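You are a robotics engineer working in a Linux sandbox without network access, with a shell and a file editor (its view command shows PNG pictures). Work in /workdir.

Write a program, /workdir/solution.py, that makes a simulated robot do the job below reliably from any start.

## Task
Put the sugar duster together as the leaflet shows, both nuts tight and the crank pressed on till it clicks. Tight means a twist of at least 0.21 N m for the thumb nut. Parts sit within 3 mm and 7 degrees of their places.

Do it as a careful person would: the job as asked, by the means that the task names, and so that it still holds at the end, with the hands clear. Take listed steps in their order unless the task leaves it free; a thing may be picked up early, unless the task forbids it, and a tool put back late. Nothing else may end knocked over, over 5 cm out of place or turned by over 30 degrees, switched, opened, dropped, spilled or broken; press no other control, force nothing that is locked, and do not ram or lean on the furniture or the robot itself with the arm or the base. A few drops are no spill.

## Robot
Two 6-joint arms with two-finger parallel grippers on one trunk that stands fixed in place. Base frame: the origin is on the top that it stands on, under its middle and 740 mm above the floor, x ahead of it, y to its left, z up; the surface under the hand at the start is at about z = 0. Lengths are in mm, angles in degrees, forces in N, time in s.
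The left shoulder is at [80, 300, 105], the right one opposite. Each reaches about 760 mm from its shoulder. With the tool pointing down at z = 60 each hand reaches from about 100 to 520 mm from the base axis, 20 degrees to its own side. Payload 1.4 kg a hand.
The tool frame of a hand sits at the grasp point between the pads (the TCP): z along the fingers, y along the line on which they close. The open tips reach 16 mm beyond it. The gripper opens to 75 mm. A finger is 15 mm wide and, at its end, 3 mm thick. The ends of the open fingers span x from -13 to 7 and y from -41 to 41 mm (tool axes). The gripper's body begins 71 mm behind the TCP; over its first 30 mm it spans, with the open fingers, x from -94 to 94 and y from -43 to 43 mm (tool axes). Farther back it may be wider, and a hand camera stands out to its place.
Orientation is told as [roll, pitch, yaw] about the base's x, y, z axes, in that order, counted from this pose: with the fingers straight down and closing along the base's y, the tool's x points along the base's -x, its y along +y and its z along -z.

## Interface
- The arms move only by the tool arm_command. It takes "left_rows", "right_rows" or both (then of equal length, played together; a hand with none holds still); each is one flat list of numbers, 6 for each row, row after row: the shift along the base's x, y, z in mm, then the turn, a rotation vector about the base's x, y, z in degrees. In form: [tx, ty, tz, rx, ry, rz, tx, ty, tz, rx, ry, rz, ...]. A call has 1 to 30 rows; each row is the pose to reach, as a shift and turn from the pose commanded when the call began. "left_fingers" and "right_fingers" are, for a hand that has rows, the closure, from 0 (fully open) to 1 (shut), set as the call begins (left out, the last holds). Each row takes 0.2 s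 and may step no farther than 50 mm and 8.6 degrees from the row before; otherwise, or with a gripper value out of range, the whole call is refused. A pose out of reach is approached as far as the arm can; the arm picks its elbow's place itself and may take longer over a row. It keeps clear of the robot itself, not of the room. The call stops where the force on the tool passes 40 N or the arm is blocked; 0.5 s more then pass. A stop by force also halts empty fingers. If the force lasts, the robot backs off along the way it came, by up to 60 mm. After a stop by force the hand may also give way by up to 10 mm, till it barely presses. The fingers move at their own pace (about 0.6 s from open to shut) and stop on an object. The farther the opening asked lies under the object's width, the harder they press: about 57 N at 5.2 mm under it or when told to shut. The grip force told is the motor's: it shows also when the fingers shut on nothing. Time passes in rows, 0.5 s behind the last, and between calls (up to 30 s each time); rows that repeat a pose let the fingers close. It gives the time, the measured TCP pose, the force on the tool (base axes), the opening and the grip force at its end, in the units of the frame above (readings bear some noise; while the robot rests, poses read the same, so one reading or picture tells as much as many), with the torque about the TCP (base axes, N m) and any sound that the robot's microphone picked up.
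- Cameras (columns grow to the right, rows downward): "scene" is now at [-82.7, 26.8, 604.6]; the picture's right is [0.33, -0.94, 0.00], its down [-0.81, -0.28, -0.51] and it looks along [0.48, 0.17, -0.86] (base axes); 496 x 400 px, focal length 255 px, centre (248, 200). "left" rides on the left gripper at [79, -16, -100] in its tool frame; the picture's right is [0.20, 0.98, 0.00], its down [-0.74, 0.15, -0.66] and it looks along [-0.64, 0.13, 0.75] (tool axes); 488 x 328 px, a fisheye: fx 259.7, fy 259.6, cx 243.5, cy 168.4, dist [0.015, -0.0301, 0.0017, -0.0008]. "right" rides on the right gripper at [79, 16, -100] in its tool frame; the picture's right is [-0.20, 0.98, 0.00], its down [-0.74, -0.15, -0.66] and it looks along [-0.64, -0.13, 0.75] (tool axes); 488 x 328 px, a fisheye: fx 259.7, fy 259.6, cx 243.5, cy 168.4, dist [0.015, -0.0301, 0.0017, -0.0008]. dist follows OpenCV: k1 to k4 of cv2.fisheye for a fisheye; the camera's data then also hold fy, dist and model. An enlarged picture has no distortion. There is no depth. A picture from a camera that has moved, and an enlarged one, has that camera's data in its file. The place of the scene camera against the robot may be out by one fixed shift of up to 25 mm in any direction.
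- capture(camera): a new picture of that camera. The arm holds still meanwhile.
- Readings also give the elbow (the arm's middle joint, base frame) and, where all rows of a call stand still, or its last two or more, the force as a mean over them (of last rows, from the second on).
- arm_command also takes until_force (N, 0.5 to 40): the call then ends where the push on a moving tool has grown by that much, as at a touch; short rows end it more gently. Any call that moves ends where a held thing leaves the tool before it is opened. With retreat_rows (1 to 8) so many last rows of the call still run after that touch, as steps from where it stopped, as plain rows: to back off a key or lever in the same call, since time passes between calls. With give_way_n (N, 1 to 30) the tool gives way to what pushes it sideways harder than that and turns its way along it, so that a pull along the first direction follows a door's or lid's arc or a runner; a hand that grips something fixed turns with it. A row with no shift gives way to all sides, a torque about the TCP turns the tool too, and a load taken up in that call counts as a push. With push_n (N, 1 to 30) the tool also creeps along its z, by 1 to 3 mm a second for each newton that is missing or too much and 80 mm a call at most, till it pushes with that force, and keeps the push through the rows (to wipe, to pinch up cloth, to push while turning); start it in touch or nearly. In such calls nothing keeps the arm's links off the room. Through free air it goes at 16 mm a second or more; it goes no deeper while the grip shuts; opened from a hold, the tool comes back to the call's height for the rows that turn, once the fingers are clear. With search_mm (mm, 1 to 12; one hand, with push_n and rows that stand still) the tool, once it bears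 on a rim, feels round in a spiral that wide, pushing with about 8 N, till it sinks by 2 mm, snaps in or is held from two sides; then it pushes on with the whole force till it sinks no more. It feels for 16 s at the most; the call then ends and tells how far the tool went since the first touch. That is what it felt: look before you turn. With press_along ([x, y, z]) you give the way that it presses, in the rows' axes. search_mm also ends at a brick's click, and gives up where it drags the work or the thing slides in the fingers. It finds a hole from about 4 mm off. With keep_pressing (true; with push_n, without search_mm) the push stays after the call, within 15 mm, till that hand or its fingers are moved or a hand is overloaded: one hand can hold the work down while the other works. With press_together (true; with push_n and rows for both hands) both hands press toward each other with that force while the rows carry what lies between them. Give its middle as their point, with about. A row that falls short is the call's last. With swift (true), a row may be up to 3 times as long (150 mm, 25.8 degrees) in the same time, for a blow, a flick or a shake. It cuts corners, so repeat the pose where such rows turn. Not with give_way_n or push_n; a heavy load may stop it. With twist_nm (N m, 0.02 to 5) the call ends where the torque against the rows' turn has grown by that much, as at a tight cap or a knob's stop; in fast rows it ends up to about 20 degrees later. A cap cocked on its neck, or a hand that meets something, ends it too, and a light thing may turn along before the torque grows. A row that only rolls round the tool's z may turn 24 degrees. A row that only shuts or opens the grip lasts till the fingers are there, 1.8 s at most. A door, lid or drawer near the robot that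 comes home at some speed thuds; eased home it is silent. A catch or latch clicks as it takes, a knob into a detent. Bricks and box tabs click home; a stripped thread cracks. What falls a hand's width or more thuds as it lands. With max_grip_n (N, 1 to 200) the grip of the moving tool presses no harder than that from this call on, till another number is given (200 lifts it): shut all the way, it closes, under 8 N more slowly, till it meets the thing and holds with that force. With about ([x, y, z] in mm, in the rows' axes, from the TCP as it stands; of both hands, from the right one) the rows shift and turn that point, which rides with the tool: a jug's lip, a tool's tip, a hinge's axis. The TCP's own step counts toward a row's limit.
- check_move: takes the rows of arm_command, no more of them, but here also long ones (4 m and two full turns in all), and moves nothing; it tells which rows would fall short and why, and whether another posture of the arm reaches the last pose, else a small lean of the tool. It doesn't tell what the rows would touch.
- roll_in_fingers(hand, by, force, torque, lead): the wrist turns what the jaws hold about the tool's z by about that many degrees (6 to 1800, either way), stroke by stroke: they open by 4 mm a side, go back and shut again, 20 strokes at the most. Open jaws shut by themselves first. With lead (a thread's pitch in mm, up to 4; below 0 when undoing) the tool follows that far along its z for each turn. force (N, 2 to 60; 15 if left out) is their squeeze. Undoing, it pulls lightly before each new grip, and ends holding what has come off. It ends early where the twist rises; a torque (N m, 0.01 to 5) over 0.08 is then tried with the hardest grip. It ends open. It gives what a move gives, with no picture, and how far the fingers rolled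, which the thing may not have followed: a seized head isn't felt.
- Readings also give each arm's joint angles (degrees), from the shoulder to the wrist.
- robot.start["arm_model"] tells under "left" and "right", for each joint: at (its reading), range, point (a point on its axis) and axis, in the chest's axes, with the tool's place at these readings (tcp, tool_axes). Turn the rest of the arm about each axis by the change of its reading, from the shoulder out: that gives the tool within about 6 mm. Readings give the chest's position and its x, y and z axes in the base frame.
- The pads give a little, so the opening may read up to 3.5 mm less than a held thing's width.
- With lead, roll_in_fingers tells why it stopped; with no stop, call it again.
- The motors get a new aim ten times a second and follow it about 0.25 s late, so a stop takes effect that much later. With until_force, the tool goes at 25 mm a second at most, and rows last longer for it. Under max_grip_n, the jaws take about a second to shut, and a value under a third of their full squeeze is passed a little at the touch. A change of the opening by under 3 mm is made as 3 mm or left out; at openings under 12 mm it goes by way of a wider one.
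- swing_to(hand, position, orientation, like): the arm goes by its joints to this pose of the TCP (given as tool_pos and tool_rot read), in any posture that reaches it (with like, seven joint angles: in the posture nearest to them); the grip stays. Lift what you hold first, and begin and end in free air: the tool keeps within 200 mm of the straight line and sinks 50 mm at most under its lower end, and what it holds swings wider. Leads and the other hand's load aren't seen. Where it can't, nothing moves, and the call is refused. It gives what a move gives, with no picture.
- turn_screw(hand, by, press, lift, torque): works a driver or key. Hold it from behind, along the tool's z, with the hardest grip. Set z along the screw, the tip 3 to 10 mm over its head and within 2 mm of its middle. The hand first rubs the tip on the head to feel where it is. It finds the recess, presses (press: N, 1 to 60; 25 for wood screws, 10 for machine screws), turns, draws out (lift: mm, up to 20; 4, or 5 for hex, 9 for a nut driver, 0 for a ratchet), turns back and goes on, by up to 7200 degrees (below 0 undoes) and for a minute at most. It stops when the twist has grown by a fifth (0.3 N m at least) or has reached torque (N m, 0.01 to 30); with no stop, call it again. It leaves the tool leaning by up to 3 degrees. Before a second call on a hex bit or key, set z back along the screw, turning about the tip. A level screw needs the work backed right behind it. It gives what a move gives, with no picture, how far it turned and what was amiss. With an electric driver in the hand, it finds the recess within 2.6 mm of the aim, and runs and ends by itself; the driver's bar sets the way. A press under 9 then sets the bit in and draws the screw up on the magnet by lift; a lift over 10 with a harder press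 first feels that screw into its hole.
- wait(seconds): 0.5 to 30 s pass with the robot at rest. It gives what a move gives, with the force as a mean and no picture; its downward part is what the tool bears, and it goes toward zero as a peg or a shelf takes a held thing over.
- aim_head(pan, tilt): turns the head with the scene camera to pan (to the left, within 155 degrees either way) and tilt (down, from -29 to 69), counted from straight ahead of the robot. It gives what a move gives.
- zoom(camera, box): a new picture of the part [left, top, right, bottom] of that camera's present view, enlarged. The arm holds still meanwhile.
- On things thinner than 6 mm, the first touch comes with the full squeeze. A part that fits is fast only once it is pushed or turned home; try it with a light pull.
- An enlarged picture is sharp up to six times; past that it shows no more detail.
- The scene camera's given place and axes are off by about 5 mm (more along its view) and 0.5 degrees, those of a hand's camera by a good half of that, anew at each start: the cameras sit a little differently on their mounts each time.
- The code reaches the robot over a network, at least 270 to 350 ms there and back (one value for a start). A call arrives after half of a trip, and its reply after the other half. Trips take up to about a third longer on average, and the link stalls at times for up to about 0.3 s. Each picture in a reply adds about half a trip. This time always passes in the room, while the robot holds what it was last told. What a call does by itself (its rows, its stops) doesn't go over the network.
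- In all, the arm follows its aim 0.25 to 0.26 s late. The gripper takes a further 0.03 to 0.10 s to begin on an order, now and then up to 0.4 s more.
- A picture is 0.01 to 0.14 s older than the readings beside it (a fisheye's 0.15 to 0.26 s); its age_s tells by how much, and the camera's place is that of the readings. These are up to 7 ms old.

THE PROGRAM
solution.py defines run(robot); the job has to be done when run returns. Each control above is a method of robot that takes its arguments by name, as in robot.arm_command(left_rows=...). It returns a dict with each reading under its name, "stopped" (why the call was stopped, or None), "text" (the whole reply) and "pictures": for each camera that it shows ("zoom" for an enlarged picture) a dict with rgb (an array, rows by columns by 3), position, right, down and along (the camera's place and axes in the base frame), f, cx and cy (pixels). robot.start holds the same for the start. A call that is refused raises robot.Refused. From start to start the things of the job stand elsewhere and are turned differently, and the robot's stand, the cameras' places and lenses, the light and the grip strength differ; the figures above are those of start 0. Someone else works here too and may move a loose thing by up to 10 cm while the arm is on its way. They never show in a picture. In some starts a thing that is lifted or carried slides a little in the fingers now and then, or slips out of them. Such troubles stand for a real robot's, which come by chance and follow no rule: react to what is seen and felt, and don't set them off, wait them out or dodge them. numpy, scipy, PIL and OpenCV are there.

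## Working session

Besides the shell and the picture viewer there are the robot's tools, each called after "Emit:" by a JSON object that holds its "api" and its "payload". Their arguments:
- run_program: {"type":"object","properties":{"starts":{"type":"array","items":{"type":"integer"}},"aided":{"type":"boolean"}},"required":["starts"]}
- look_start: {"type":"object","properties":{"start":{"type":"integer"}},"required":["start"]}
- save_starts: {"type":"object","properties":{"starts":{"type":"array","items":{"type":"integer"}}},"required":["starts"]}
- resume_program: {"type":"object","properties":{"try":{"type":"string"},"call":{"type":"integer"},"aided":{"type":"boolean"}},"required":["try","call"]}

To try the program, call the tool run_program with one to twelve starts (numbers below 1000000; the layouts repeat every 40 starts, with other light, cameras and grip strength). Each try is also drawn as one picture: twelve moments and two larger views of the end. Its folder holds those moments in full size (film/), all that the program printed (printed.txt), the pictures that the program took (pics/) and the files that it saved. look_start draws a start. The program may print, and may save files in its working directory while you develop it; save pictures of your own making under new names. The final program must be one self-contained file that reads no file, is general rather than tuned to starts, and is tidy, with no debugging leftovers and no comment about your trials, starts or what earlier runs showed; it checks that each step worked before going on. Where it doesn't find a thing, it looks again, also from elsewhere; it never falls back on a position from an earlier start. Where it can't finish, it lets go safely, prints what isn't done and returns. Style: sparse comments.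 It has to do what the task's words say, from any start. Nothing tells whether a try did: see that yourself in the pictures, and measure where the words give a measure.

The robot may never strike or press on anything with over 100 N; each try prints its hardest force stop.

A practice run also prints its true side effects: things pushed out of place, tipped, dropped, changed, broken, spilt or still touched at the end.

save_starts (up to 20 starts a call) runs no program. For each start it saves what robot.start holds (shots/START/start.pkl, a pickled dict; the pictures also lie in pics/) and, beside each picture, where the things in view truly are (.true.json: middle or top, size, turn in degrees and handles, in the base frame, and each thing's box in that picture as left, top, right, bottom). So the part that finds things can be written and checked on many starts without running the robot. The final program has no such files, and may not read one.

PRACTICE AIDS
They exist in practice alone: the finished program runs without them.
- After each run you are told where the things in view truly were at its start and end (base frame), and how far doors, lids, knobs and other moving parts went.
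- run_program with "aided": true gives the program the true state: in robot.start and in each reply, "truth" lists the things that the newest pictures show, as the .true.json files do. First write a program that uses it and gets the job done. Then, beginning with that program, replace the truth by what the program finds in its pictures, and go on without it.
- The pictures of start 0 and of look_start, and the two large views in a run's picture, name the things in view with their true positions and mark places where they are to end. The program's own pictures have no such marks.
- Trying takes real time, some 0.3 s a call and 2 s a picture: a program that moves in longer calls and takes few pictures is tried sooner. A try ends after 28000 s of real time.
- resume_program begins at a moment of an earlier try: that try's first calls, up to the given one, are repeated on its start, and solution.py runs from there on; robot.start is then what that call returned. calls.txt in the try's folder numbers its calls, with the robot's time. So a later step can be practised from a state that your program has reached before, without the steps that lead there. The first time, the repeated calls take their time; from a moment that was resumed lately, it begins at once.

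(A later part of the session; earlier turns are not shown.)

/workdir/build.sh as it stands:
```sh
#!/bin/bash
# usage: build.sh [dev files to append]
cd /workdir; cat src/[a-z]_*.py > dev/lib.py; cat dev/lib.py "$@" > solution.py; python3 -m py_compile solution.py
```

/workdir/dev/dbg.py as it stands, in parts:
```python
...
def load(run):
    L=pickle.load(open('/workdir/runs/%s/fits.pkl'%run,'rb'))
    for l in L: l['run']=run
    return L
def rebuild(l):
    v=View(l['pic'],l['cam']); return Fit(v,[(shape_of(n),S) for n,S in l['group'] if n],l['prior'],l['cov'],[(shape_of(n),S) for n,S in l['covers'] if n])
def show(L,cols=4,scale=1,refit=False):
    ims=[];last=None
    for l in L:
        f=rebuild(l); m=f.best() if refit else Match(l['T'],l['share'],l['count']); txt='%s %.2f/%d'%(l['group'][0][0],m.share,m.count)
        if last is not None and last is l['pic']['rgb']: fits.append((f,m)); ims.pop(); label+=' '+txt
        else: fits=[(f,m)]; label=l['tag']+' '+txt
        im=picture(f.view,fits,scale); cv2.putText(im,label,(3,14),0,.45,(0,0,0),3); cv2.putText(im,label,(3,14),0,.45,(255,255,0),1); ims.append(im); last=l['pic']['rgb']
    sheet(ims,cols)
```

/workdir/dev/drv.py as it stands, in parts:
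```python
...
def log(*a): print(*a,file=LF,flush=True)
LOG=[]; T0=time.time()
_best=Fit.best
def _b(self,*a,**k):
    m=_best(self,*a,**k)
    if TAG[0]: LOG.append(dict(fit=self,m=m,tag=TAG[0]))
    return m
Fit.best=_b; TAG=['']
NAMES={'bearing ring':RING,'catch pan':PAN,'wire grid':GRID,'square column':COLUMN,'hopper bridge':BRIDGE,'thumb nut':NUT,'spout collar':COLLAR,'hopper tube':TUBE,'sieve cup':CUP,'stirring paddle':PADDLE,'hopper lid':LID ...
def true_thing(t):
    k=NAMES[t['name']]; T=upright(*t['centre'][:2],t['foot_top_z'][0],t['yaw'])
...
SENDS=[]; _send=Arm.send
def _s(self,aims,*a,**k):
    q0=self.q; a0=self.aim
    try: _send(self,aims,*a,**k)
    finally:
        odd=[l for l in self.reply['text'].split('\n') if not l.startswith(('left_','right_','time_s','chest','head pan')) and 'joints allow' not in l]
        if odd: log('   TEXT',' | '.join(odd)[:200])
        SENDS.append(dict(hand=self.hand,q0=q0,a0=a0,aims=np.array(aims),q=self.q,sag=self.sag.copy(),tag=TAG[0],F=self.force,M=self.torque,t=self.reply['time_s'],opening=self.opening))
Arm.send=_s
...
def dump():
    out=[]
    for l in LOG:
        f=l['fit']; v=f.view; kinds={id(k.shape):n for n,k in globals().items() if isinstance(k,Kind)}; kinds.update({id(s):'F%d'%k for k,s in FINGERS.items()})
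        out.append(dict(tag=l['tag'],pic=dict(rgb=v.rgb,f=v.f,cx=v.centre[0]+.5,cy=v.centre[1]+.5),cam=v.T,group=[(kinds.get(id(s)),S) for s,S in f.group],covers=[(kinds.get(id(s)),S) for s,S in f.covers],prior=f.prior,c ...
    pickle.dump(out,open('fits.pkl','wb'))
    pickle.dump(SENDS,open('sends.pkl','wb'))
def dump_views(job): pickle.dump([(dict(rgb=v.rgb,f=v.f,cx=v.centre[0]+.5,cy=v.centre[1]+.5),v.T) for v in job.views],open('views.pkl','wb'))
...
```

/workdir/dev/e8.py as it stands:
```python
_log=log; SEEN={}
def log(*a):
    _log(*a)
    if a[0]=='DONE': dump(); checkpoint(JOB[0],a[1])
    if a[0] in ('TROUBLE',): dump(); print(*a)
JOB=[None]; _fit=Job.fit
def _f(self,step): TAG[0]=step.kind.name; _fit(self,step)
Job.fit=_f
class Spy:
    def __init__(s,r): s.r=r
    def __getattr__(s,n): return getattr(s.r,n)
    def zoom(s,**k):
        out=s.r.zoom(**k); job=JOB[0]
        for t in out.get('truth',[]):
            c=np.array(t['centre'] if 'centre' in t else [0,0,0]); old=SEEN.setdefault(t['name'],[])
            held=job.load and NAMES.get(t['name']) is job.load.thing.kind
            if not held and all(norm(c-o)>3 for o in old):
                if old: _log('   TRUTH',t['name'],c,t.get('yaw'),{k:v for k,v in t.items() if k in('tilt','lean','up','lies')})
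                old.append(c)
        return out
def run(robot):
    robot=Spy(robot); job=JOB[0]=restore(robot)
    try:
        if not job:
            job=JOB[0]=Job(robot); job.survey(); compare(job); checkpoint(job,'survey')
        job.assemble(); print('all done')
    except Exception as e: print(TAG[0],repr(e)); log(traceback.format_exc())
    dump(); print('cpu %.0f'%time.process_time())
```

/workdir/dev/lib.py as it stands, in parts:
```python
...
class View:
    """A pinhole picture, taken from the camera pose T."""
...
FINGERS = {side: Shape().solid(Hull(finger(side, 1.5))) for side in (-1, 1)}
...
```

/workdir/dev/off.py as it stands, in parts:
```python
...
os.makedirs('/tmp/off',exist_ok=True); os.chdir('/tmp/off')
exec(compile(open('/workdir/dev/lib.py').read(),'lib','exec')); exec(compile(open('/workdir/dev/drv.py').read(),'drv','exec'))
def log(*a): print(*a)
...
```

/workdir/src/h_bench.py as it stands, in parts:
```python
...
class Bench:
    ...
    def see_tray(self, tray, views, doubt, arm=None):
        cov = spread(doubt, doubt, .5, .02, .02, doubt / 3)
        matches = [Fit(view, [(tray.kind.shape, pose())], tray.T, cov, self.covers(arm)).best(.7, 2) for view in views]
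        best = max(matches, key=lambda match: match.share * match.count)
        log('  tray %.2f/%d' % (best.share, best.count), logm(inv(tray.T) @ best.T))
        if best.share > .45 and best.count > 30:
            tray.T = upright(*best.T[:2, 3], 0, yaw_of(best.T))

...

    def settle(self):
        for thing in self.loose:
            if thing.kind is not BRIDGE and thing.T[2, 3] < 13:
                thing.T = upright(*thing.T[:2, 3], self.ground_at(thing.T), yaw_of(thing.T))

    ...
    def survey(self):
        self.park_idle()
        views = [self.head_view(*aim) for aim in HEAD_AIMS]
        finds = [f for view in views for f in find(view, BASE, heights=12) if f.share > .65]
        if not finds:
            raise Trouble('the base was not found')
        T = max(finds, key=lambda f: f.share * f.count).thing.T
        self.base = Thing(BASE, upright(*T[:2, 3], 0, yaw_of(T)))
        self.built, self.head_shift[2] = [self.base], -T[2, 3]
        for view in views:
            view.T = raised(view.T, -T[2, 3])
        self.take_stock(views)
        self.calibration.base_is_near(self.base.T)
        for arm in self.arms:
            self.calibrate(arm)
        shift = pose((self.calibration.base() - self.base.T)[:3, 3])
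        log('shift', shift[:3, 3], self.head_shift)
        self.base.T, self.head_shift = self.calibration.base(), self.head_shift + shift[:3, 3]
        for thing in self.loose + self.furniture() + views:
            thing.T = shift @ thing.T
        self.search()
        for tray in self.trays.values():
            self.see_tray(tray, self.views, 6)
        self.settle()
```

View /workdir/runs/027_start3/film.png

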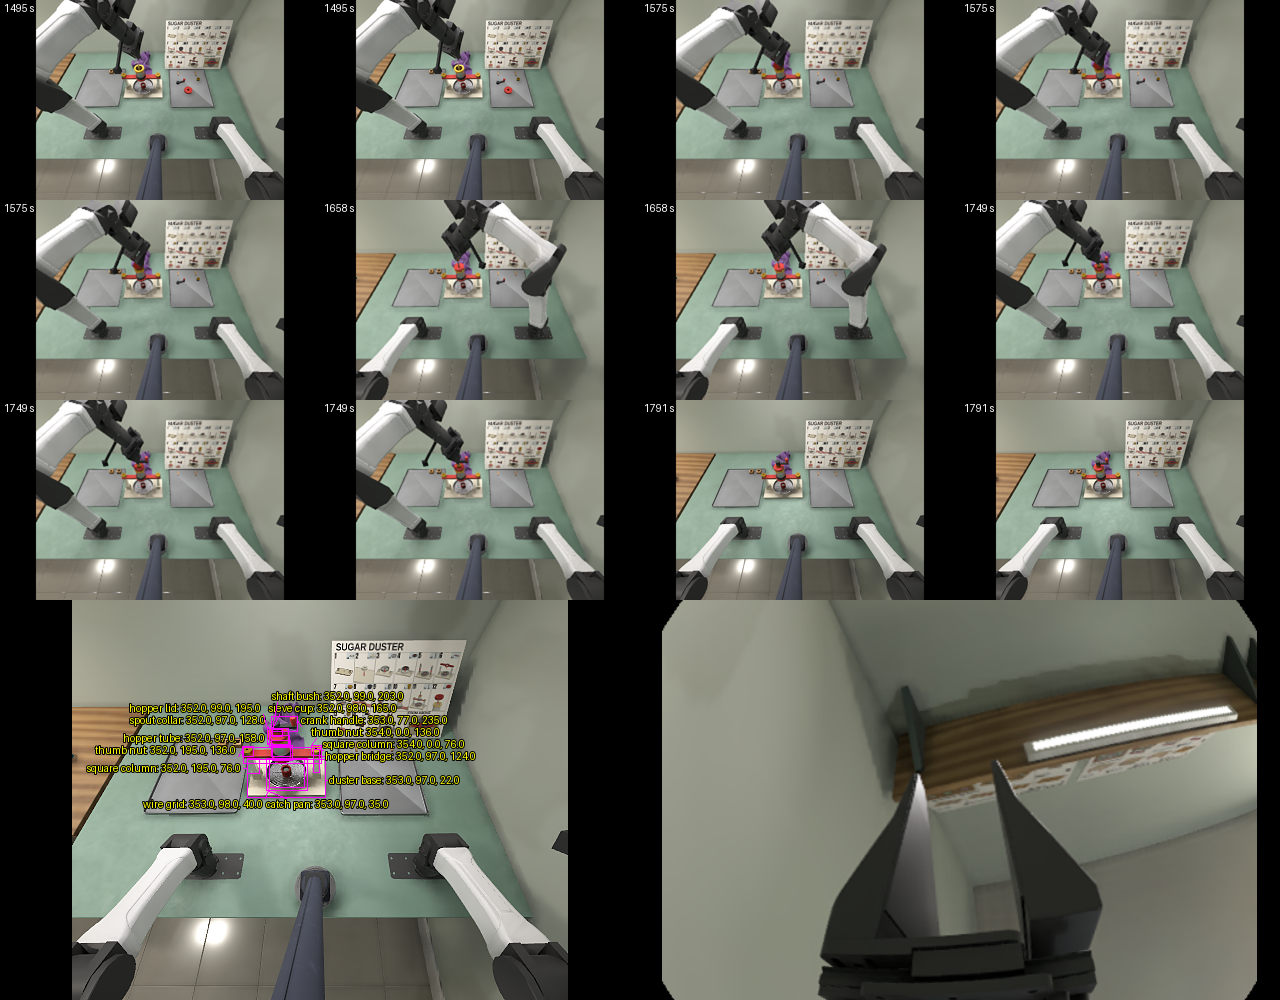

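```bash
cd /workdir; df -h . | tail -1; du -sh runs; python3 - <<'E'
import re
s=open('dev/drv.py').read()
s=s.replace("""    if TAG[0]: LOG.append(dict(fit=self,m=m,tag=TAG[0]))
""","""    if TAG[0]:
        f=self; v=f.view; kinds={id(k.shape):n for n,k in globals().items() if isinstance(k,Kind)}; kinds.update({id(s):'F%d'%k for k,s in FINGERS.items()})
        new=LOG[-1:]!=[id(v.rgb)] or LASTV[0] is not v; LOG[:]=[id(v.rgb)]; LASTV[0]=v
        pickle.dump(dict(tag=TAG[0],t=NOW[0],pic=dict(rgb=cv2.imencode('.png',v.rgb)[1] if new else None,f=v.f,cx=v.centre[0]+.5,cy=v.centre[1]+.5),cam=v.T,group=[(kinds.get(id(s)),S) for s,S in f.group],covers=[(kinds.get(id(s)),S) for s,S in f.covers],prior=f.prior,cov=f.cov,T=m.T,share=m.share,count=m.count),FF); FF.flush()
""")
s=s.replace("LOG=[]; T0=time.time()","LOG=[]; T0=time.time(); FF=open('fits.pk','wb'); LASTV=[None]; NOW=[0]")
a=s.index("    out=[]\n    for l in LOG:"); b=s.index("    pickle.dump(SENDS")
s=s[:a]+s[b:]
s=s.replace("        SENDS.append(","        NOW[0]=self.reply['time_s']\n        SENDS.append(")
open('dev/drv.py','w').write(s)
s=open('dev/dbg.py').read()
s=s.replace("""    L=pickle.load(open('/workdir/runs/%s/fits.pkl'%run,'rb'))
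    for l in L: l['run']=run
""","""    f=open('/workdir/runs/%s/fits.pk'%run,'rb'); L=[]
    while True:
        try: l=pickle.load(f)
        except Exception: break
        l['run']=run; l['i']=len(L); l['png']=l['pic']['rgb'] if l['pic']['rgb'] is not None else L[-1]['png']; L.append(l)
""")
s=s.replace("    v=View(l['pic'],l['cam']);","    v=View(dict(l['pic'],rgb=cv2.imdecode(l['png'],1)),l['cam']);")
s=s.replace("last is l['pic']['rgb']","last is l['png']").replace("last=l['pic']['rgb']","last=l['png']").replace("label=l['tag']+' '+txt","label='%d %.0fs '%(l['i'],l['t'])+txt")
open('dev/dbg.py','w').write(s)
s=open('src/h_bench.py').read()
s=s.replace("""            self.see_tray(tray, self.views, 6)
        self.settle()
""","""            self.see_tray(tray, self.views, 6)
        self.settle()
""").replace("""    def settle(self):
""","""    def settle(self):
        self.views = []
""")
open('src/h_bench.py','w').write(s)
E
./build.sh dev/drv.py dev/e8.py
```

```text
/dev/vda        252G  2.4G   79G   3% /
1005M	runs
```

Emit:
{"api": "run_program", "payload": {"starts": [0,1,2,4], "aided": true}}

```text
start 0: the program ran to its end; ended at 103 s after 58 calls; force stops 0; side effects: none; picture: runs/028_start0/film.png
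truly, at the start (base frame, mm): duster base middle [325.0, 182.0, 22.0], turned -82.0 degrees; catch pan middle [281.0, 547.0, 16.0], turned -149.0 degrees; wire grid middle [448.0, 550.0, 17.0], turned -90.0 degrees; hopper bridge middle [488.0, -110.0, 17.0], turned -90.0 degrees; square column middle [495.0, 445.0, 66.0], turned -90.0 degrees; spout collar middle [293.0, -40.0, 19.0], turned -40.0 degrees; hopper tube middle [85.0, -72.0, 26.0], turned -3.0 degrees; sieve cup middle [269.0, -206.0, 32.0], turned 77.0 degrees; stirring paddle middle [370.0, -36.0, 49.0], turned 116.0 degrees; hopper lid middle [346.0, -198.0, 12.0], turned -6.0 degrees; shaft bush middle [421.0, -219.0, 14.0], turned 152.0 degrees; thumb nut middle [339.0, 362.0, 11.0], turned -135.0 degrees; thumb nut middle [396.0, 409.0, 11.0], turned 28.0 degrees; crank handle middle [410.0, -109.0, 19.0], turned -90.0 degrees; hopper tray middle [370.0, -110.0, 7.0], turned -90.0 degrees; pan tray middle [370.0, 490.0, 12.0], turned -90.0 degrees
truly, at the end (base frame, mm): duster base middle [325.0, 182.0, 22.0], turned -82.0 degrees; catch pan middle [281.0, 547.0, 16.0], turned -149.0 degrees; wire grid middle [448.0, 550.0, 17.0], turned -90.0 degrees; hopper bridge middle [488.0, -110.0, 17.0], turned -90.0 degrees; square column middle [495.0, 445.0, 66.0], turned -90.0 degrees; square column middle [495.0, 390.0, 66.0], turned -90.0 degrees; spout collar middle [293.0, -40.0, 19.0], turned -40.0 degrees; hopper tube middle [85.0, -72.0, 26.0], turned -3.0 degrees; sieve cup middle [269.0, -206.0, 32.0], turned 77.0 degrees; stirring paddle middle [370.0, -36.0, 49.0], turned 116.0 degrees; hopper lid middle [346.0, -198.0, 12.0], turned -6.0 degrees; shaft bush middle [421.0,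 -219.0, 14.0], turned 152.0 degrees; thumb nut middle [339.0, 362.0, 11.0], turned -135.0 degrees; thumb nut middle [396.0, 409.0, 11.0], turned 28.0 degrees; crank handle middle [410.0, -109.0, 19.0], turned -90.0 degrees
 Refused('row 1 steps farther than a row can; nothing moved')
cpu 64

start 1: the program ran to its end; ended at 1337 s after 548 calls; force stops 2, the hardest at 44 N; side effects: none; picture: runs/028_start1/film.png
truly, at the start (base frame, mm): duster base middle [346.0, 91.0, 22.0], turned -98.0 degrees; bearing ring middle [272.0, 264.0, 9.0], turned -169.0 degrees; catch pan middle [292.0, 450.0, 16.0], turned -90.0 degrees; wire grid middle [448.0, 450.0, 17.0], turned -90.0 degrees; hopper bridge middle [488.0, -210.0, 17.0], turned -90.0 degrees; square column middle [495.0, 345.0, 66.0], turned -90.0 degrees; square column middle [495.0, 290.0, 66.0], turned -90.0 degrees; spout collar middle [164.0, -352.0, 15.0], turned -79.0 degrees; hopper tube middle [145.0, -144.0, 26.0], turned 131.0 degrees; sieve cup middle [254.0, -250.0, 32.0], turned -13.0 degrees; stirring paddle middle [361.0, -126.0, 49.0], turned -126.0 degrees; hopper lid middle [343.0, -203.0, 12.0], turned 125.0 degrees; shaft bush middle [356.0, -278.0, 14.0], turned -178.0 degrees; thumb nut middle [325.0, 320.0, 11.0], turned -90.0 degrees; thumb nut middle [368.0, 310.0, 11.0], turned 107.0 degrees; crank handle middle [427.0, -180.0, 19.0], turned 86.0 degrees
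truly, at the end (base frame, mm): duster base middle [346.0, 91.0, 22.0], turned -98.0 degrees; bearing ring middle [346.0, 91.0, 19.0], turned 68.0 degrees; catch pan middle [346.0, 91.0, 35.0], turned -154.0 degrees; wire grid middle [345.0, 90.0, 40.0], turned -140.0 degrees; hopper bridge middle [345.0, 90.0, 124.0], turned -97.0 degrees; square column middle [359.0, 188.0, 76.0], turned -99.0 degrees; square column middle [332.0, -6.0, 76.0], turned -99.0 degrees; spout collar middle [164.0, -352.0, 15.0], turned -79.0 degrees; hopper tube middle [145.0, -144.0, 26.0], turned 131.0 degrees; sieve cup middle [254.0, -250.0, 32.0], turned -13.0 degrees; stirring paddle middle [361.0, -126.0, 49.0], turned -126.0 degrees; hopper lid middle [343.0, -203.0, 12.0], turned 125.0 degrees; shaft bush middle [356.0, -278.0, 14.0], turned -178.0 degrees; thumb nut middle [359.0, 188.0, 136.0], turned -104.0 degrees; thumb nut middle [331.0, -6.0, 136.0], turned 62.0 degrees; crank handle middle [427.0, -180.0, 19.0], turned 86.0 degrees
TROUBLE the left arm stopped: stopped in row 30 (left hand): the force on the tool passed its limit at 44 N (the readings are from after the stop); the commanded pose is now the measured one 168.3
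TROUBLE the spout collar was not caught 1212.1
TROUBLE the spout collar was not caught 1252.2
TROUBLE the spout collar was not caught 1287.6
TROUBLE the right arm stopped: stopped in row 22 (right hand): the force on the tool passed its limit at 42 N (the readings are from after the stop); the commanded pose is now the measured one 1304.4
spout collar Trouble('the spout collar was not caught')
cpu 109

start 2: the program ran to its end; ended at 192 s after 60 calls; force stops 0; side effects: none; picture: runs/028_start2/film.png
truly, at the start (base frame, mm): duster base middle [321.0, 183.0, 22.0], turned -102.0 degrees; catch pan middle [276.0, 547.0, 16.0], turned 33.0 degrees; wire grid middle [448.0, 550.0, 17.0], turned -90.0 degrees; hopper bridge middle [488.0, -110.0, 17.0], turned -90.0 degrees; square column middle [495.0, 445.0, 66.0], turned -90.0 degrees; spout collar middle [258.0, -25.0, 19.0], turned -90.0 degrees; hopper tube middle [241.0, -156.0, 30.0], turned 93.0 degrees; sieve cup middle [161.0, -74.0, 28.0], turned 77.0 degrees; stirring paddle middle [419.0, -53.0, 49.0], turned 19.0 degrees; hopper lid middle [335.0, -110.0, 12.0], turned -90.0 degrees; shaft bush middle [360.0, -181.0, 14.0], turned 28.0 degrees; thumb nut middle [327.0, 387.0, 11.0], turned -143.0 degrees; thumb nut middle [426.0, 409.0, 11.0], turned 29.0 degrees; crank handle middle [416.0, -184.0, 19.0], turned -54.0 degrees; hopper tray middle [370.0, -110.0, 7.0], turned -90.0 degrees; pan tray middle [370.0, 490.0, 12.0], turned -90.0 degrees
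truly, at the end (base frame, mm): duster base middle [321.0, 183.0, 22.0], turned -102.0 degrees; catch pan middle [276.0, 547.0, 16.0], turned 33.0 degrees; wire grid middle [448.0, 550.0, 17.0], turned -90.0 degrees; hopper bridge middle [488.0, -110.0, 17.0], turned -90.0 degrees; square column middle [495.0, 445.0, 66.0], turned -90.0 degrees; square column middle [495.0, 390.0, 66.0], turned -90.0 degrees; spout collar middle [258.0, -25.0, 19.0], turned -90.0 degrees; hopper tube middle [241.0, -156.0, 30.0], turned 93.0 degrees; sieve cup middle [161.0, -74.0, 28.0], turned 77.0 degrees; stirring paddle middle [419.0, -53.0, 49.0], turned 19.0 degrees; hopper lid middle [335.0, -110.0, 12.0], turned -90.0 degrees; shaft bush middle [360.0, -181.0, 14.0], turned 28.0 degrees; thumb nut middle [327.0, 387.0, 11.0], turned -143.0 degrees; thumb nut middle [426.0, 409.0, 11.0], turned 29.0 degrees; crank handle middle [416.0, -184.0, 19.0], turned -54.0 degrees
TROUBLE the bearing ring was not found 184.7
bearing ring AttributeError("'NoneType' object has no attribute 'T'")
cpu 58

start 4: the program ran to its end; ended at 287 s after 66 calls; force stops 0; side effects: none; picture: runs/028_start4/film.png
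truly, at the start (base frame, mm): duster base middle [373.0, -40.0, 22.0], turned 175.0 degrees; bearing ring middle [138.0, 154.0, 5.0], turned 18.0 degrees; catch pan middle [292.0, 350.0, 16.0], turned -90.0 degrees; wire grid middle [448.0, 350.0, 17.0], turned -90.0 degrees; hopper bridge middle [488.0, -310.0, 17.0], turned -90.0 degrees; square column middle [495.0, 245.0, 66.0], turned -90.0 degrees; square column middle [495.0, 190.0, 66.0], turned -90.0 degrees; spout collar middle [258.0, -225.0, 19.0], turned -90.0 degrees; hopper tube middle [136.0, -415.0, 26.0], turned 136.0 degrees; sieve cup middle [146.0, -227.0, 28.0], turned -177.0 degrees; stirring paddle middle [333.0, -207.0, 49.0], turned 31.0 degrees; hopper lid middle [317.0, -399.0, 12.0], turned -100.0 degrees; shaft bush middle [321.0, -460.0, 10.0], turned 85.0 degrees; thumb nut middle [349.0, 194.0, 11.0], turned -113.0 degrees; thumb nut middle [411.0, 230.0, 11.0], turned -41.0 degrees; crank handle middle [405.0, -409.0, 19.0], turned -44.0 degrees
truly, at the end (base frame, mm): duster base middle [373.0, -40.0, 22.0], turned 175.0 degrees; bearing ring middle [138.0, 154.0, 5.0], turned 18.0 degrees; catch pan middle [292.0, 350.0, 16.0], turned -90.0 degrees; wire grid middle [448.0, 350.0, 17.0], turned -90.0 degrees; hopper bridge middle [488.0, -310.0, 17.0], turned -90.0 degrees; square column middle [495.0, 245.0, 66.0], turned -90.0 degrees; square column middle [495.0, 190.0, 66.0], turned -90.0 degrees; spout collar middle [258.0, -225.0, 19.0], turned -90.0 degrees; hopper tube middle [136.0, -415.0, 26.0], turned 136.0 degrees; sieve cup middle [146.0, -227.0, 28.0], turned -177.0 degrees; stirring paddle middle [333.0, -207.0, 49.0], turned 31.0 degrees; hopper lid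 middle [317.0, -399.0, 12.0], turned -100.0 degrees; shaft bush middle [321.0, -460.0, 10.0], turned 85.0 degrees; thumb nut middle [349.0, 194.0, 11.0], turned -113.0 degrees; thumb nut middle [411.0, 230.0, 11.0], turned -41.0 degrees; crank handle middle [405.0, -409.0, 19.0], turned -44.0 degrees
TROUBLE the bearing ring cannot be taken as planned 149.2
TROUBLE no hand can take the bearing ring to its place 161.8
TROUBLE no hand can take the bearing ring to its place 161.8
TROUBLE no hand can take the bearing ring to its place 161.8
bearing ring Trouble('no hand can take the bearing ring to its place')
cpu 439
```

```bash
cd /workdir; for s in 0 2 4; do echo == $s; grep -v "nudge\|  load" runs/028_start$s/log.txt | cut -c1-220 | tail -42 | grep -v "^found" ; done
```

```text
== 0
   TEXT left hand out of reach, approached as far as the arm can: row 1 (row 1: joint 4 at its end (1 is at the shoulder); short by 43.0 mm and 5.0 degrees)
follow base 0.92/304 [-0.12  0.08  0.32 -0.02  0.    0.01]
   TEXT left hand out of reach, approached as far as the arm can: row 1 (row 1: joint 4 at its end (1 is at the shoulder); short by 35.0 mm and 6.0 degrees)
   TEXT left hand out of reach, approached as far as the arm can: row 1 (row 1: joint 4 at its end (1 is at the shoulder); short by 40.0 mm and 5.0 degrees)
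follow base 0.92/304 [-0.13  0.08  0.31 -0.02  0.    0.02]
   TEXT left hand out of reach, approached as far as the arm can: row 1 (row 1: joint 4 at its end (1 is at the shoulder); short by 41.0 mm and 6.0 degrees)
follow base 0.92/304 [-0.12  0.08  0.32 -0.02  0.    0.01]
Traceback (most recent call last):
  File "solution.py", line 1778, in run
    job=JOB[0]=Job(robot); job.survey(); compare(job); checkpoint(job,'survey')
                           ~~~~~~~~~~^^
  File "solution.py", line 1160, in survey
    self.calibrate(arm)
    ~~~~~~~~~~~~~~^^^^^
  File "solution.py", line 1041, in calibrate
    elif self.follow_base():
         ~~~~~~~~~~~~~~~~^^
  File "solution.py", line 1057, in follow_base
    self.park_idle()
    ~~~~~~~~~~~~~~^^
  File "solution.py", line 987, in park_idle
    self.park(arm)
    ~~~~~~~~~^^^^^
  File "solution.py", line 980, in park
    arm.follow(route(arm, PARKED, self.things())[0], learn=False)
    ~~~~~~~~~~^^^^^^^^^^^^^^^^^^^^^^^^^^^^^^^^^^^^^^^^^^^^^^^^^^^
  File "solution.py", line 664, in follow
    self.send(aims + aims[-1:] * hold, **options)
    ~~~~~~~~~^^^^^^^^^^^^^^^^^^^^^^^^^^^^^^^^^^^^
  File "solution.py", line 1698, in _s
    try: _send(self,aims,*a,**k)
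         ~~~~~^^^^^^^^^^^^^^^^^^
  File "solution.py", line 651, in send
    self.note(self.robot.arm_command(**{self.hand + '_rows': rows}, **options))
              ~~~~~~~~~~~~~~~~~~~~~~^^^^^^^^^^^^^^^^^^^^^^^^^^^^^^^^^^^^^^^^^^
Refused: row 1 steps farther than a row can; nothing moved

== 2
shift [-14.38   5.52   0.  ] [ 0.    0.   -6.35]
search left [150. 430.   0.] False
search left [100. 590.   0.] True
search left [210. 290.   0.] False
search left [360. 560.   0.] True
search left [ 60. 720.   0.] True
search left [540. 450.   0.] True
search left [390. 250.   0.] True
search left [190.  80.   0.] True
  tray 0.90/196 [-0.31 -5.83  0.06 -0.   -0.   -0.19]
  tray 0.90/192 [-1.   -1.26 -0.02  0.   -0.    0.38]
vs truth base [-0. -4.  0.]; catch pan [ 1. -1.  0.]; wire grid [ 4. -2.  0.]; bridge [-2. -4.  0.]; column [ 3. -2.  0.]; spout collar [-2. -2.  0.]; hopper tube [-1. -4.  0.]; sieve cup [-5. -2.  0.]; paddle [-1. -5.  
CHECKPOINT survey 184.7
TROUBLE the bearing ring was not found 184.7
follow base 0.92/231 [ 0.8   0.2   0.16 -0.02 -0.01  0.31]
Traceback (most recent call last):
  File "solution.py", line 1664, in attempt
    return action(*arguments)
  File "solution.py", line 1760, in _f
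    def _f(self,step): TAG[0]=step.kind.name; _fit(self,step)
                                              ~~~~^^^^^^^^^^^
  File "solution.py", line 1621, in fit
    raise Trouble(f'the {kind.name} was not found')
<run_path>.Trouble: the bearing ring was not found

During handling of the above exception, another exception occurred:

Traceback (most recent call last):
  File "solution.py", line 1779, in run
    job.assemble(); print('all done')
    ~~~~~~~~~~~~^^
  File "solution.py", line 1672, in assemble
    self.attempt(self.fit, step)
    ~~~~~~~~~~~~^^^^^^^^^^^^^^^^
  File "solution.py", line 1667, in attempt
    self.recover()
    ~~~~~~~~~~~~^^
  File "solution.py", line 1659, in recover
    self.look_again(self.last.T[:3, 3])
                    ^^^^^^^^^^^
AttributeError: 'NoneType' object has no attribute 'T'

== 4
shift [-12.7   13.02   0.  ] [ 0.    0.   -5.92]
  tray 0.94/214 [ 2.41  3.37  0.04 -0.   -0.   -0.43]
  tray 0.80/216 [ 3.41 10.53  0.13  0.   -0.   -8.52]
vs truth base [-14.  -2.   0.]; bearing ring [-17.  -1.   0.]; catch pan [-13.  -2.   0.]; wire grid [-6.  2.  0.]; bridge [-17.   1.  -0.]; column [-18.  -2.   0.]; column [-10.   0.   0.]; spout collar [-10.  -0.   0.]
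CHECKPOINT survey 134.9
  spot bearing ring 0.96/171 [ 5.65  0.51 -0.93  0.    0.    0.  ]
TROUBLE the bearing ring cannot be taken as planned 149.2
follow base 0.91/259 [ 1.21 -1.68 -0.35  0.01  0.    0.95]
TROUBLE no hand can take the bearing ring to its place 161.8
follow base 0.91/259 [ 1.14 -1.64 -0.33  0.01  0.    0.94]
TROUBLE no hand can take the bearing ring to its place 161.8
follow base 0.90/259 [ 1.17 -1.68 -0.32  0.02  0.    0.93]
TROUBLE no hand can take the bearing ring to its place 161.8
follow base 0.91/259 [ 1.21 -1.69 -0.34  0.01  0.    0.94]
Traceback (most recent call last):
  File "solution.py", line 1779, in run
    job.assemble(); print('all done')
    ~~~~~~~~~~~~^^
  File "solution.py", line 1672, in assemble
    self.attempt(self.fit, step)
    ~~~~~~~~~~~~^^^^^^^^^^^^^^^^
  File "solution.py", line 1668, in attempt
    action(*arguments)
    ~~~~~~^^^^^^^^^^^^
  File "solution.py", line 1760, in _f
    def _f(self,step): TAG[0]=step.kind.name; _fit(self,step)
                                              ~~~~^^^^^^^^^^^
  File "solution.py", line 1623, in fit
    self.fetch(thing, self.target(step))
    ~~~~~~~~~~^^^^^^^^^^^^^^^^^^^^^^^^^^
  File "solution.py", line 1390, in fetch
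    self.relay(thing, target)
    ~~~~~~~~~~^^^^^^^^^^^^^^^
  File "solution.py", line 1359, in relay
    raise Trouble(f'no hand can take the {kind.name} to its place')
<run_path>.Trouble: no hand can take the bearing ring to its place
```

```bash
cd /workdir; grep -v "nudge\|spot\|tray\|  load\|^found\|  assembly" runs/028_start1/log.txt | cut -c1-170 | awk '!/stroke/ || NR%5==0' | head -190
```

```text
   TRUTH square column [495. 290.  66.] -90.0 {'tilt': 0}
   TRUTH thumb nut [368. 310.  11.] 107.0 {'tilt': 0}
   TEXT left hand out of reach, approached as far as the arm can: row 10 (row 10: the arm can't take that pose from this posture; short by 25.0 mm and 6.0 degrees)
   TEXT left hand out of reach, approached as far as the arm can: row 9 (row 9: the arm can't take that pose from this posture; short by 4.0 mm and 1.0 degrees)
   TEXT left hand out of reach, approached as far as the arm can: row 10 (row 10: the arm can't take that pose from this posture; short by 4.0 mm and 1.0 degrees)
shift [ 13.21 -14.28   0.  ] [ 0.    0.   -9.21]
vs truth base [9. 0. 0.]; bearing ring [10.  2.  0.]; catch pan [9. 2. 0.]; wire grid [8. 3. 0.]; bridge [11. -5.  0.]; column [10.  1.  0.]; column [9. 1. 0.]; spout col
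CHECKPOINT survey 154.4
   TEXT stops so far: 1, the hardest at 44 N | stopped in row 30 (left hand): the force on the tool passed its limit at 44 N (the readings are from after the stop); the c
TROUBLE the left arm stopped: stopped in row 30 (left hand): the force on the tool passed its limit at 44 N (the readings are from after the stop); the commanded pose is 
   TEXT stops so far: 1, the hardest at 44 N
   TEXT stops so far: 1, the hardest at 44 N
   TEXT left hand out of reach, approached as far as the arm can: row 20 (row 20: the arm can't take that pose from this posture; short by 10.0 mm and 2.0 degrees) | stop
anchor [-0.58  0.43  0.26  1.64 -3.31 -1.88] 179.8
   TRUTH bearing ring [282. 245.   9.] -166.0 {'tilt': 0}
   TRUTH catch pan [293. 431.  16.] -87.0 {'tilt': 0}
   TRUTH wire grid [449. 438.  17.] -87.0 {'tilt': 0}
   TRUTH square column [501. 336.  66.] -87.0 {'tilt': 0}
   TRUTH square column [504. 281.  66.] -87.0 {'tilt': 0}
   TRUTH thumb nut [333. 303.  11.] -87.0 {'tilt': 0}
   TRUTH thumb nut [369. 290.  11.] 112.0 {'tilt': 0}
follow base 0.91/235 [-1.38 -0.94  0.27 -0.02 -0.02 -0.43]
   TEXT stops so far: 1, the hardest at 44 N
bearing ring left cost 23.2 tilt 8 50 192.0
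   TEXT stops so far: 1, the hardest at 44 N
   TEXT stops so far: 1, the hardest at 44 N
   TEXT stops so far: 1, the hardest at 44 N
   TEXT stops so far: 1, the hardest at 44 N
   TEXT stops so far: 1, the hardest at 44 N
   TEXT stops so far: 1, the hardest at 44 N
  at grip [ 0.42  0.59  0.42 -0.08  0.44 -1.14]
   TEXT stops so far: 1, the hardest at 44 N
  opening 29.6 32
   TEXT stops so far: 1, the hardest at 44 N
   TEXT stops so far: 1, the hardest at 44 N
   TEXT stops so far: 1, the hardest at 44 N
   TEXT stops so far: 1, the hardest at 44 N
   TEXT stops so far: 1, the hardest at 44 N
   TEXT stops so far: 1, the hardest at 44 N
   TEXT stops so far: 1, the hardest at 44 N
   TEXT stops so far: 1, the hardest at 44 N
   TEXT stops so far: 1, the hardest at 44 N
  over gate [ 0.29 -0.24 -2.29 -0.22  0.36  0.47]
   TEXT stops so far: 1, the hardest at 44 N
   TEXT stops so far: 1, the hardest at 44 N
  sink to 20.5 at 15.96 [ -1.08  -1.54 -15.96  -0.08   0.39   0.06] [-1.   1.4  2.3]
   TEXT stops so far: 1, the hardest at 44 N
  sink to 2.5 at -0.06 [ 0.09  0.29  0.06 -0.02  0.43  0.38] [2.  0.6 5.4]
   TEXT stops so far: 1, the hardest at 44 N
   TEXT stops so far: 1, the hardest at 44 N
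   TRUTH bearing ring [346.  91.  19.] 67.0 {'tilt': 0}
  bearing ring 0.93/347 [-0.45 -0.26 -0.12 -0.07  0.06  0.  ]
  PLACED [  -0.      0.52   -0.12    0.02    0.11 -120.  ]
DONE bearing ring
CHECKPOINT bearing ring 242.4
   TEXT stops so far: 1, the hardest at 44 N
catch pan left cost 1.3 tilt 15 38 249.0
   TEXT stops so far: 1, the hardest at 44 N
   TEXT stops so far: 1, the hardest at 44 N
   TEXT stops so far: 1, the hardest at 44 N
   TEXT stops so far: 1, the hardest at 44 N
   TEXT stops so far: 1, the hardest at 44 N
   TEXT stops so far: 1, the hardest at 44 N
  at grip [ 0.03  0.04  0.07  0.1  -0.27 -0.8 ]
   TEXT stops so far: 1, the hardest at 44 N
  opening 18.8 20
   TEXT stops so far: 1, the hardest at 44 N
   TEXT stops so far: 1, the hardest at 44 N
   TEXT stops so far: 1, the hardest at 44 N
   TEXT stops so far: 1, the hardest at 44 N
   TEXT stops so far: 1, the hardest at 44 N
   TEXT stops so far: 1, the hardest at 44 N
  over gate [-0.14  0.25 -1.26 -0.27 -0.48 -1.11]
   TEXT stops so far: 1, the hardest at 44 N
   TEXT stops so far: 1, the hardest at 44 N
  sink to 11.5 at 5.58 [-1.77 -0.95 -5.58 -0.39  0.16 -0.54] [-1.7 -0.6  2.8]
   TEXT stops so far: 1, the hardest at 44 N
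  sink to 2.5 at -0.25 [-1.15 -1.27  0.25 -0.36  0.1  -0.41] [ 0.3 -1.6  7. ]
   TEXT stops so far: 1, the hardest at 44 N
   TEXT stops so far: 1, the hardest at 44 N
   TRUTH catch pan [346.  91.  35.] -155.0 {'tilt': 0}
  catch pan 0.87/741 [-0.18  0.01  0.11  0.03  0.02  0.  ]
  PLACED [   0.1     0.15    0.11    0.04   -0.01 -120.  ]
DONE catch pan
CHECKPOINT catch pan 291.6
   TEXT stops so far: 1, the hardest at 44 N
wire grid left cost 1.0 tilt 15 50 297.4
   TEXT stops so far: 1, the hardest at 44 N
   TEXT stops so far: 1, the hardest at 44 N
   TEXT stops so far: 1, the hardest at 44 N
   TEXT stops so far: 1, the hardest at 44 N
   TEXT stops so far: 1, the hardest at 44 N
   TEXT stops so far: 1, the hardest at 44 N
  at grip [ 1.66 -0.08  1.38 -0.2  -0.01  0.49]
   TEXT stops so far: 1, the hardest at 44 N
  opening 30.4 32
   TEXT stops so far: 1, the hardest at 44 N
   TEXT stops so far: 1, the hardest at 44 N
  catch pan 0.77/700 [0.03 0.05 0.19 0.02 0.01 0.  ]
   TEXT stops so far: 1, the hardest at 44 N
  catch pan 0.77/698 [-0.   -0.05  0.07  0.03 -0.    0.  ]
   TEXT stops so far: 1, the hardest at 44 N
   TEXT stops so far: 1, the hardest at 44 N
   TEXT stops so far: 1, the hardest at 44 N
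   TEXT stops so far: 1, the hardest at 44 N
   TEXT stops so far: 1, the hardest at 44 N
   TEXT stops so far: 1, the hardest at 44 N
  over gate [ 0.77 -0.89 -2.87  0.57 -0.63 -3.62]
   TEXT stops so far: 1, the hardest at 44 N
   TEXT stops so far: 1, the hardest at 44 N
  sink to 16.5 at 13.85 [ -0.84   1.28 -13.85   0.43   0.22   0.17] [ 4.7 -3.2  0.4]
   TEXT stops so far: 1, the hardest at 44 N
  sink to 2.5 at 0.27 [-0.13  0.69 -0.27  0.3   0.18  0.01] [2.5 0.5 5.6]
   TEXT stops so far: 1, the hardest at 44 N
   TEXT stops so far: 1, the hardest at 44 N
   TRUTH wire grid [346.  90.  40.] -140.0 {'tilt': 0}
  wire grid 0.78/1713 [ 0.14 -0.9   0.15 -0.77  0.1   0.  ]
  PLACED [  -0.79    0.46    0.15   -0.36    0.86 -120.  ]
DONE wire grid
CHECKPOINT wire grid 345.5
   TEXT stops so far: 1, the hardest at 44 N
column left cost 2.5 tilt 22 34 349.0
   TEXT stops so far: 1, the hardest at 44 N
   TEXT stops so far: 1, the hardest at 44 N
   TEXT stops so far: 1, the hardest at 44 N
   TEXT stops so far: 1, the hardest at 44 N
   TEXT stops so far: 1, the hardest at 44 N
   TEXT stops so far: 1, the hardest at 44 N
  at grip [-0.35 -0.09  1.03 -0.13 -0.13  0.22]
   TEXT stops so far: 1, the hardest at 44 N
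  opening 15.2 16
   TEXT stops so far: 1, the hardest at 44 N
   TEXT stops so far: 1, the hardest at 44 N
   TEXT stops so far: 1, the hardest at 44 N
   TEXT stops so far: 1, the hardest at 44 N
   TEXT stops so far: 1, the hardest at 44 N
   TEXT stops so far: 1, the hardest at 44 N
  over gate [-0.44 -0.18 -2.75 -0.13 -0.13 -0.04]
   TEXT stops so far: 1, the hardest at 44 N
   TEXT stops so far: 1, the hardest at 44 N
  sink to 26.5 at 20.73 [ -0.42  -0.09 -20.73   0.12  -0.08  -0.25] [ 3.2 -6.7  1.4]
   TEXT stops so far: 1, the hardest at 44 N
  sink to 2.5 at 1.36 [ 0.78  1.44 -1.36  0.36  0.16  0.16] [ 3.6 -5.7  4.1]
   TEXT stops so far: 1, the hardest at 44 N
   TEXT stops so far: 1, the hardest at 44 N
   TRUTH square column [332.  -6.  76.] -98.0 {'tilt': 0}
  column 0.89/225 [-0.25  0.32  0.54 -0.02 -0.03  0.06]
  PLACED [  0.32   0.25   0.54  -0.03  -0.01 -89.94]
DONE column
CHECKPOINT column 393.2
   TEXT stops so far: 1, the hardest at 44 N
column left cost 1.4 tilt 22 34 397.9
   TEXT stops so far: 1, the hardest at 44 N
   TEXT stops so far: 1, the hardest at 44 N
   TEXT stops so far: 1, the hardest at 44 N
   TEXT stops so far: 1, the hardest at 44 N
   TEXT stops so far: 1, the hardest at 44 N
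   TEXT stops so far: 1, the hardest at 44 N
  at grip [ 0.02  0.95 -3.    0.47  0.56  0.42]
   TEXT stops so far: 1, the hardest at 44 N
  opening 15.2 16
   TEXT stops so far: 1, the hardest at 44 N
   TEXT stops so far: 1, the hardest at 44 N
   TEXT stops so far: 1, the hardest at 44 N
   TEXT stops so far: 1, the hardest at 44 N
   TEXT stops so far: 1, the hardest at 44 N
   TEXT stops so far: 1, the hardest at 44 N
  over gate [ 0.47 -0.2  -4.58 -0.35 -0.4   0.15]
   TEXT stops so far: 1, the hardest at 44 N
   TEXT stops so far: 1, the hardest at 44 N
  sink to 26.5 at 21.04 [ -0.24   0.42 -21.04  -0.02  -0.03  -0.14] [ 5.7 -2.3  2.1]
   TEXT stops so far: 1, the hardest at 44 N
  sink to 2.5 at 0.10 [-1.23 -0.25 -0.1   0.14  0.45 -0.25] [ 3.3 -1.4  4. ]
   TEXT stops so far: 1, the hardest at 44 N
   TEXT stops so far: 1, the hardest at 44 N
   TRUTH square column [360. 188.  76.] -98.0 {'tilt': 0}
  column 0.90/219 [-0.02 -0.25  0.15 -0.12 -0.13  0.07]
  PLACED [ -0.25   0.02   0.15  -0.2   -0.   -89.93]
DONE column
CHECKPOINT column 439.9
   TEXT stops so far: 1, the hardest at 44 N
   TEXT stops so far: 1, the hardest at 44 N
bridge right cost 6.9 tilt 39 75 451.2
   TEXT stops so far: 1, the hardest at 44 N
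   TEXT stops so far: 1, the hardest at 44 N
   TEXT stops so far: 1, the hardest at 44 N
   TEXT stops so far: 1, the hardest at 44 N
   TEXT stops so far: 1, the hardest at 44 N
   TEXT stops so far: 1, the hardest at 44 N
  at grip [-1.07  0.89 -0.46 -0.05  1.4   0.47]
```

```bash
cd /workdir; sed -i "s/'chest','head pan'))/'chest','head pan','stops so far'))/" dev/drv.py; cat > dev/lg.sh <<'E'
#!/bin/bash
# lg.sh RUN [from-pattern] : short log
f=/workdir/runs/$1/log.txt
grep -v "nudge\|  spot\|  tray\|  load\|^found\|  assembly\|TEXT stops so far: [0-9]*, the hardest at [0-9]* N$\|^CHECK" $f | cut -c1-${W:-150} | awk -v p="${2:-.}" '$0~p{on=1} on'
E
chmod +x dev/lg.sh; python3 - <<'E'
import pickle,numpy as np
np.set_printoptions(precision=1,suppress=True,linewidth=200)
for run,tmax in (('028_start0',110),('028_start1',182)):
    S=pickle.load(open('/workdir/runs/%s/sends.pkl'%run,'rb'))
    print(run)
    for s in S:
        if s['t']<tmax and s['hand']=='left': print('%.0f'%s['t'],len(s['aims']),'aim',s['aims'][-1],'q-aim',s['q']-s['aims'][-1],'min',s['aims'].min(0),'max',s['aims'].max(0))
E
```

```text
028_start0
4 24 aim [ -0.3 -56.1  64.3  69.3  90.7  -0.5] q-aim [ 9.  19.8  1.7  4.6  7.8  1.6] min [ -0.3 -56.1  64.3  69.3  89.4  -0.5] max [ 0.5 20.7 72.8 80.3 90.7  0.8]
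60 13 aim [ 25.1 -20.1 105.   82.7  85.3  -6.5] q-aim [-23.1  20.  -60.9   4.3   3.6   4.6] min [ 10.6 -33.7  70.5  75.4  85.3  -6.5] max [ 25.1 -20.1 105.   82.7  96.5  -0.1]
62 17 aim [  0.1 -56.6  66.1  68.9  90.3   0.1] q-aim [  1.9  61.1 -31.5  18.   -0.2  -0.5] min [  0.1 -56.6  46.4  68.9  87.8  -2.7] max [ 2.6 -5.1 66.1 84.9 90.3  0.1]
66 22 aim [ 29.1 -21.8 108.2  80.2  92.   -4.8] q-aim [-27.   26.4 -73.8   6.9  -1.7   4.7] min [  4.2 -21.8  39.5  80.2  90.4  -4.8] max [ 29.1   1.6 108.2  85.5  92.   -1.5]
68 19 aim [  0.5 -57.   66.5  68.5  89.3  -1.3] q-aim [  1.6  64.5 -36.6  18.8   1.3   2.3] min [  0.5 -57.   37.6  68.5  89.3  -1.4] max [ 3.1 -0.6 66.5 84.7 90.9 -1.3]
72 22 aim [ 22.9 -21.7 104.7  80.   82.6 -12. ] q-aim [-20.7  29.3 -75.    7.6   8.2  13.2] min [  4.3 -21.7  35.3  80.   82.6 -12. ] max [ 22.9   4.1 104.7  85.5  89.5  -1. ]
74 19 aim [  0.9 -57.4  66.9  68.1  88.9  -1.8] q-aim [  1.3  67.  -40.7  19.3   2.3   3.6] min [  0.9 -57.4  33.6  68.1  88.9  -1.8] max [ 3.7  1.7 66.9 84.7 89.6 -0.6]
77 22 aim [ 20.4 -20.5 103.5  79.7  86.   -3.3] q-aim [-18.2  30.3 -77.5   8.    5.5   5.2] min [  4.7 -20.5  32.1  79.7  86.   -3.3] max [ 20.4   5.7 103.5  85.2  89.9  -0.1]
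79 20 aim [  1.3 -57.8  67.3  67.7  88.5  -2.2] q-aim [  0.9  68.9 -41.8  20.    3.1   4.4] min [  1.3 -57.8  30.3  67.7  88.5  -2.2] max [ 4.2  3.5 67.3 84.4 89.9 -0.4]
83 23 aim [ 27.9 -17.7 104.6  77.   85.7  -1.2] q-aim [-25.6  28.8 -79.1  10.7   5.8   3.4] min [  5.5 -17.7  31.7  77.   85.7  -1.2] max [ 27.9   6.9 104.6  84.9  89.8  -0. ]
85 20 aim [  1.8 -58.2  67.8  67.2  88.   -2.6] q-aim [  0.5  70.8 -44.5  20.5   3.6   5.5] min [  1.8 -58.2  30.3  67.2  88.   -2.6] max [ 4.6  4.3 67.8 83.9 89.5 -0.5]
89 23 aim [ 25.8 -18.6 105.2  76.1  84.1  -1.5] q-aim [-23.6  31.1 -81.9  11.6   7.5   4.4] min [  5.8 -18.6  29.9  76.1  84.1  -1.5] max [ 25.8   7.9 105.2  84.5  89.4   0.2]
90 21 aim [  2.2 -58.7  68.2  66.8  87.6  -3. ] q-aim [  0.2  71.7 -47.   20.7   4.7   6.2] min [  2.2 -58.7  28.5  66.8  87.6  -3. ] max [ 5.   5.4 68.2 83.6 89.2 -0.3]
96 24 aim [ 28.4 -20.2 108.   77.4  82.3 -19.8] q-aim [-25.9  33.2 -86.5  10.2  10.   23. ] min [  6.4 -20.2  28.3  77.4  82.3 -19.8] max [ 28.4   7.9 108.   84.1  89.6  -0.8]
97 21 aim [  2.6 -59.1  68.6  66.4  87.2  -3.4] q-aim [ -0.1  72.9 -48.7  21.    5.1   7. ] min [  2.6 -59.1  27.3  66.4  87.2  -3.4] max [ 5.6  5.5 68.6 83.1 89.4 -0.3]
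102 25 aim [ 18.8 -26.5 110.2  69.2  92.   -7.3] q-aim [-16.3  40.3 -90.3  18.2   0.3  10.9] min [  6.3 -26.5  27.4  69.2  89.6  -7.3] max [ 18.8   8.  110.2  83.2  92.   -0.2]
102 21 aim [  3.  -59.5  69.   66.   87.6  -3.9] q-aim [ -0.5  73.3 -49.1  21.4   4.7   7.5] min [  3.  -59.5  26.1  66.   87.6  -3.9] max [ 6.1  5.8 69.  82.5 91.2 -0.4]
028_start1
6 24 aim [ -0.3 -56.1  64.3  69.3  90.7  -0.5] q-aim [ 0.2  0.6 -0.4  1.3  0.6  0.5] min [ -0.3 -56.1  64.3  69.3  89.2  -0.5] max [ 0.5 20.6 74.  79.1 90.7  0.8]
65 17 aim [33.7 -7.5 95.9 79.1 85.4 -6.1] q-aim [-0.3 -0.3 -0.8 -0.5  0.7  0.7] min [  2.6 -51.1  66.8  71.9  85.4  -6.1] max [33.7 -7.5 95.9 79.1 90.3 -0.9]
70 16 aim [   9.   -17.1   98.1   82.1   71.5 -103.6] q-aim [ 0.2  0.2 -0.4 -0.8  0.6  0.4] min [   9.   -17.1   96.1   79.3   71.5 -103.6] max [ 31.2 -10.   98.1  82.1  84.3 -13.5]
77 28 aim [ 50.8 -27.9 109.1  82.1 101.9  91. ] q-aim [-0.3  0.4 -0.7 -0.8 -0.7 -0.6] min [ 11.3 -27.9  98.6  82.   74.1 -94.9] max [ 50.8 -18.4 109.1  82.1 101.9  91. ]
83 24 aim [-23.1 -40.5 120.7  72.5  52.1 -50. ] q-aim [ 0.5 -0.  -0.6  0.8  1.2  0.4] min [-23.1 -40.5 109.6  72.5  52.1 -50. ] max [ 46.6 -28.8 120.7  80.4  98.2  83.3]
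92 31 aim [ 72.7 -30.  115.6  68.8 118.3  21.5] q-aim [-0.6 -0.1  0.8  0.6 -1.  -0.7] min [-19.  -38.3 115.6  68.8  55.9 -46.5] max [ 72.7 -30.  120.6  72.4 118.3  21.5]
99 25 aim [ -4.  -38.  118.   72.2  60.6  14.3] q-aim [ 0.4  0.1 -0.6 -0.6  1.2  0.2] min [ -4.  -38.  115.7  68.8  60.6  14.3] max [ 68.5 -31.2 118.   72.2 114.2  20.2]
103 15 aim [  0.3 -55.3  64.3  69.3  90.4  -0.3] q-aim [ 7.   7.5 22.8  1.2 -4.8  9.5] min [ -3.  -55.3  64.3  69.3  64.2  -0.3] max [  0.3 -39.5 112.9  72.1  90.4  13.2]
112 7 aim [ -0.3 -55.3  64.3  69.3  90.4  -0.3] q-aim [ -5.8   7.5  21.6   0.7 -16.7   5.3] min [ -0.3 -55.3  64.3  69.3  86.7  -0.3] max [  5.7 -49.4  82.7  69.7  90.4   7.4]
120 7 aim [  0.3 -55.3  64.3  69.3  90.4  -0.3] q-aim [ 4.4  7.4 21.8 -0.  -6.2  8.1] min [ -4.8 -55.3  64.3  69.3  76.8  -0.3] max [  0.3 -49.3  81.7  69.3  90.4   3.9]
131 7 aim [ -0.3 -55.3  64.3  70.6  90.4  -0.3] q-aim [ 3.   7.8 23.1 -0.9 -8.5  7.1] min [ -0.3 -55.3  64.3  68.7  85.5  -0.3] max [  3.6 -49.4  81.8  70.6  90.4   6.2]
140 7 aim [ -0.3 -55.3  64.3  70.6  90.4  -0.3] q-aim [-22.5   8.9  21.5   3.  -30.6  -1.5] min [ -0.3 -55.3  64.3  70.3  83.6  -0.3] max [  1.9 -49.1  83.   70.6  90.4   5.5]
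148 8 aim [  0.3 -55.3  64.3  69.3  90.4   0.7] q-aim [-13.9   9.   22.    1.2 -21.3   2.8] min [-19.2 -55.3  64.3  69.3  64.5  -0.8] max [  0.3 -48.   82.1  72.4  90.4   0.7]
168 15 aim [  5.2  -6.8 128.7  62.6 101.4  96.9] q-aim [-12.7  24.9  -4.5 -47.  -46.2  -5.6] min [-12.7 -41.2  90.2  62.6  68.5  10.3] max [  5.2  -6.8 128.7  69.7 101.4  96.9]
170 2 aim [ -7.6  19.  124.1  15.6  54.9  91.5] q-aim [-0.1 -0.8 -0.4 -0.3  0.2 -0.3] min [ -7.6  19.  124.1  15.6  54.9  91.5] max [ -7.6  19.  124.1  15.6  54.9  91.5]
173 13 aim [ -7.3  11.1 115.9  29.7  55.5  92. ] q-aim [-0.3  2.1  0.9  0.7 -0.3 -0.8] min [ -7.3  11.1 115.9  17.1  55.5  92. ] max [ -7.3  17.2 122.5  29.7  55.5  92. ]
178 21 aim [  0.3 -55.3  64.3  70.6  90.4  -0.3] q-aim [40.9 12.2 14.2 -8.2 33.8 25.9] min [ -6.9 -55.3  64.3  33.   57.2  -0.3] max [  0.3   9.5 113.5  70.6  90.4  86.4]
```

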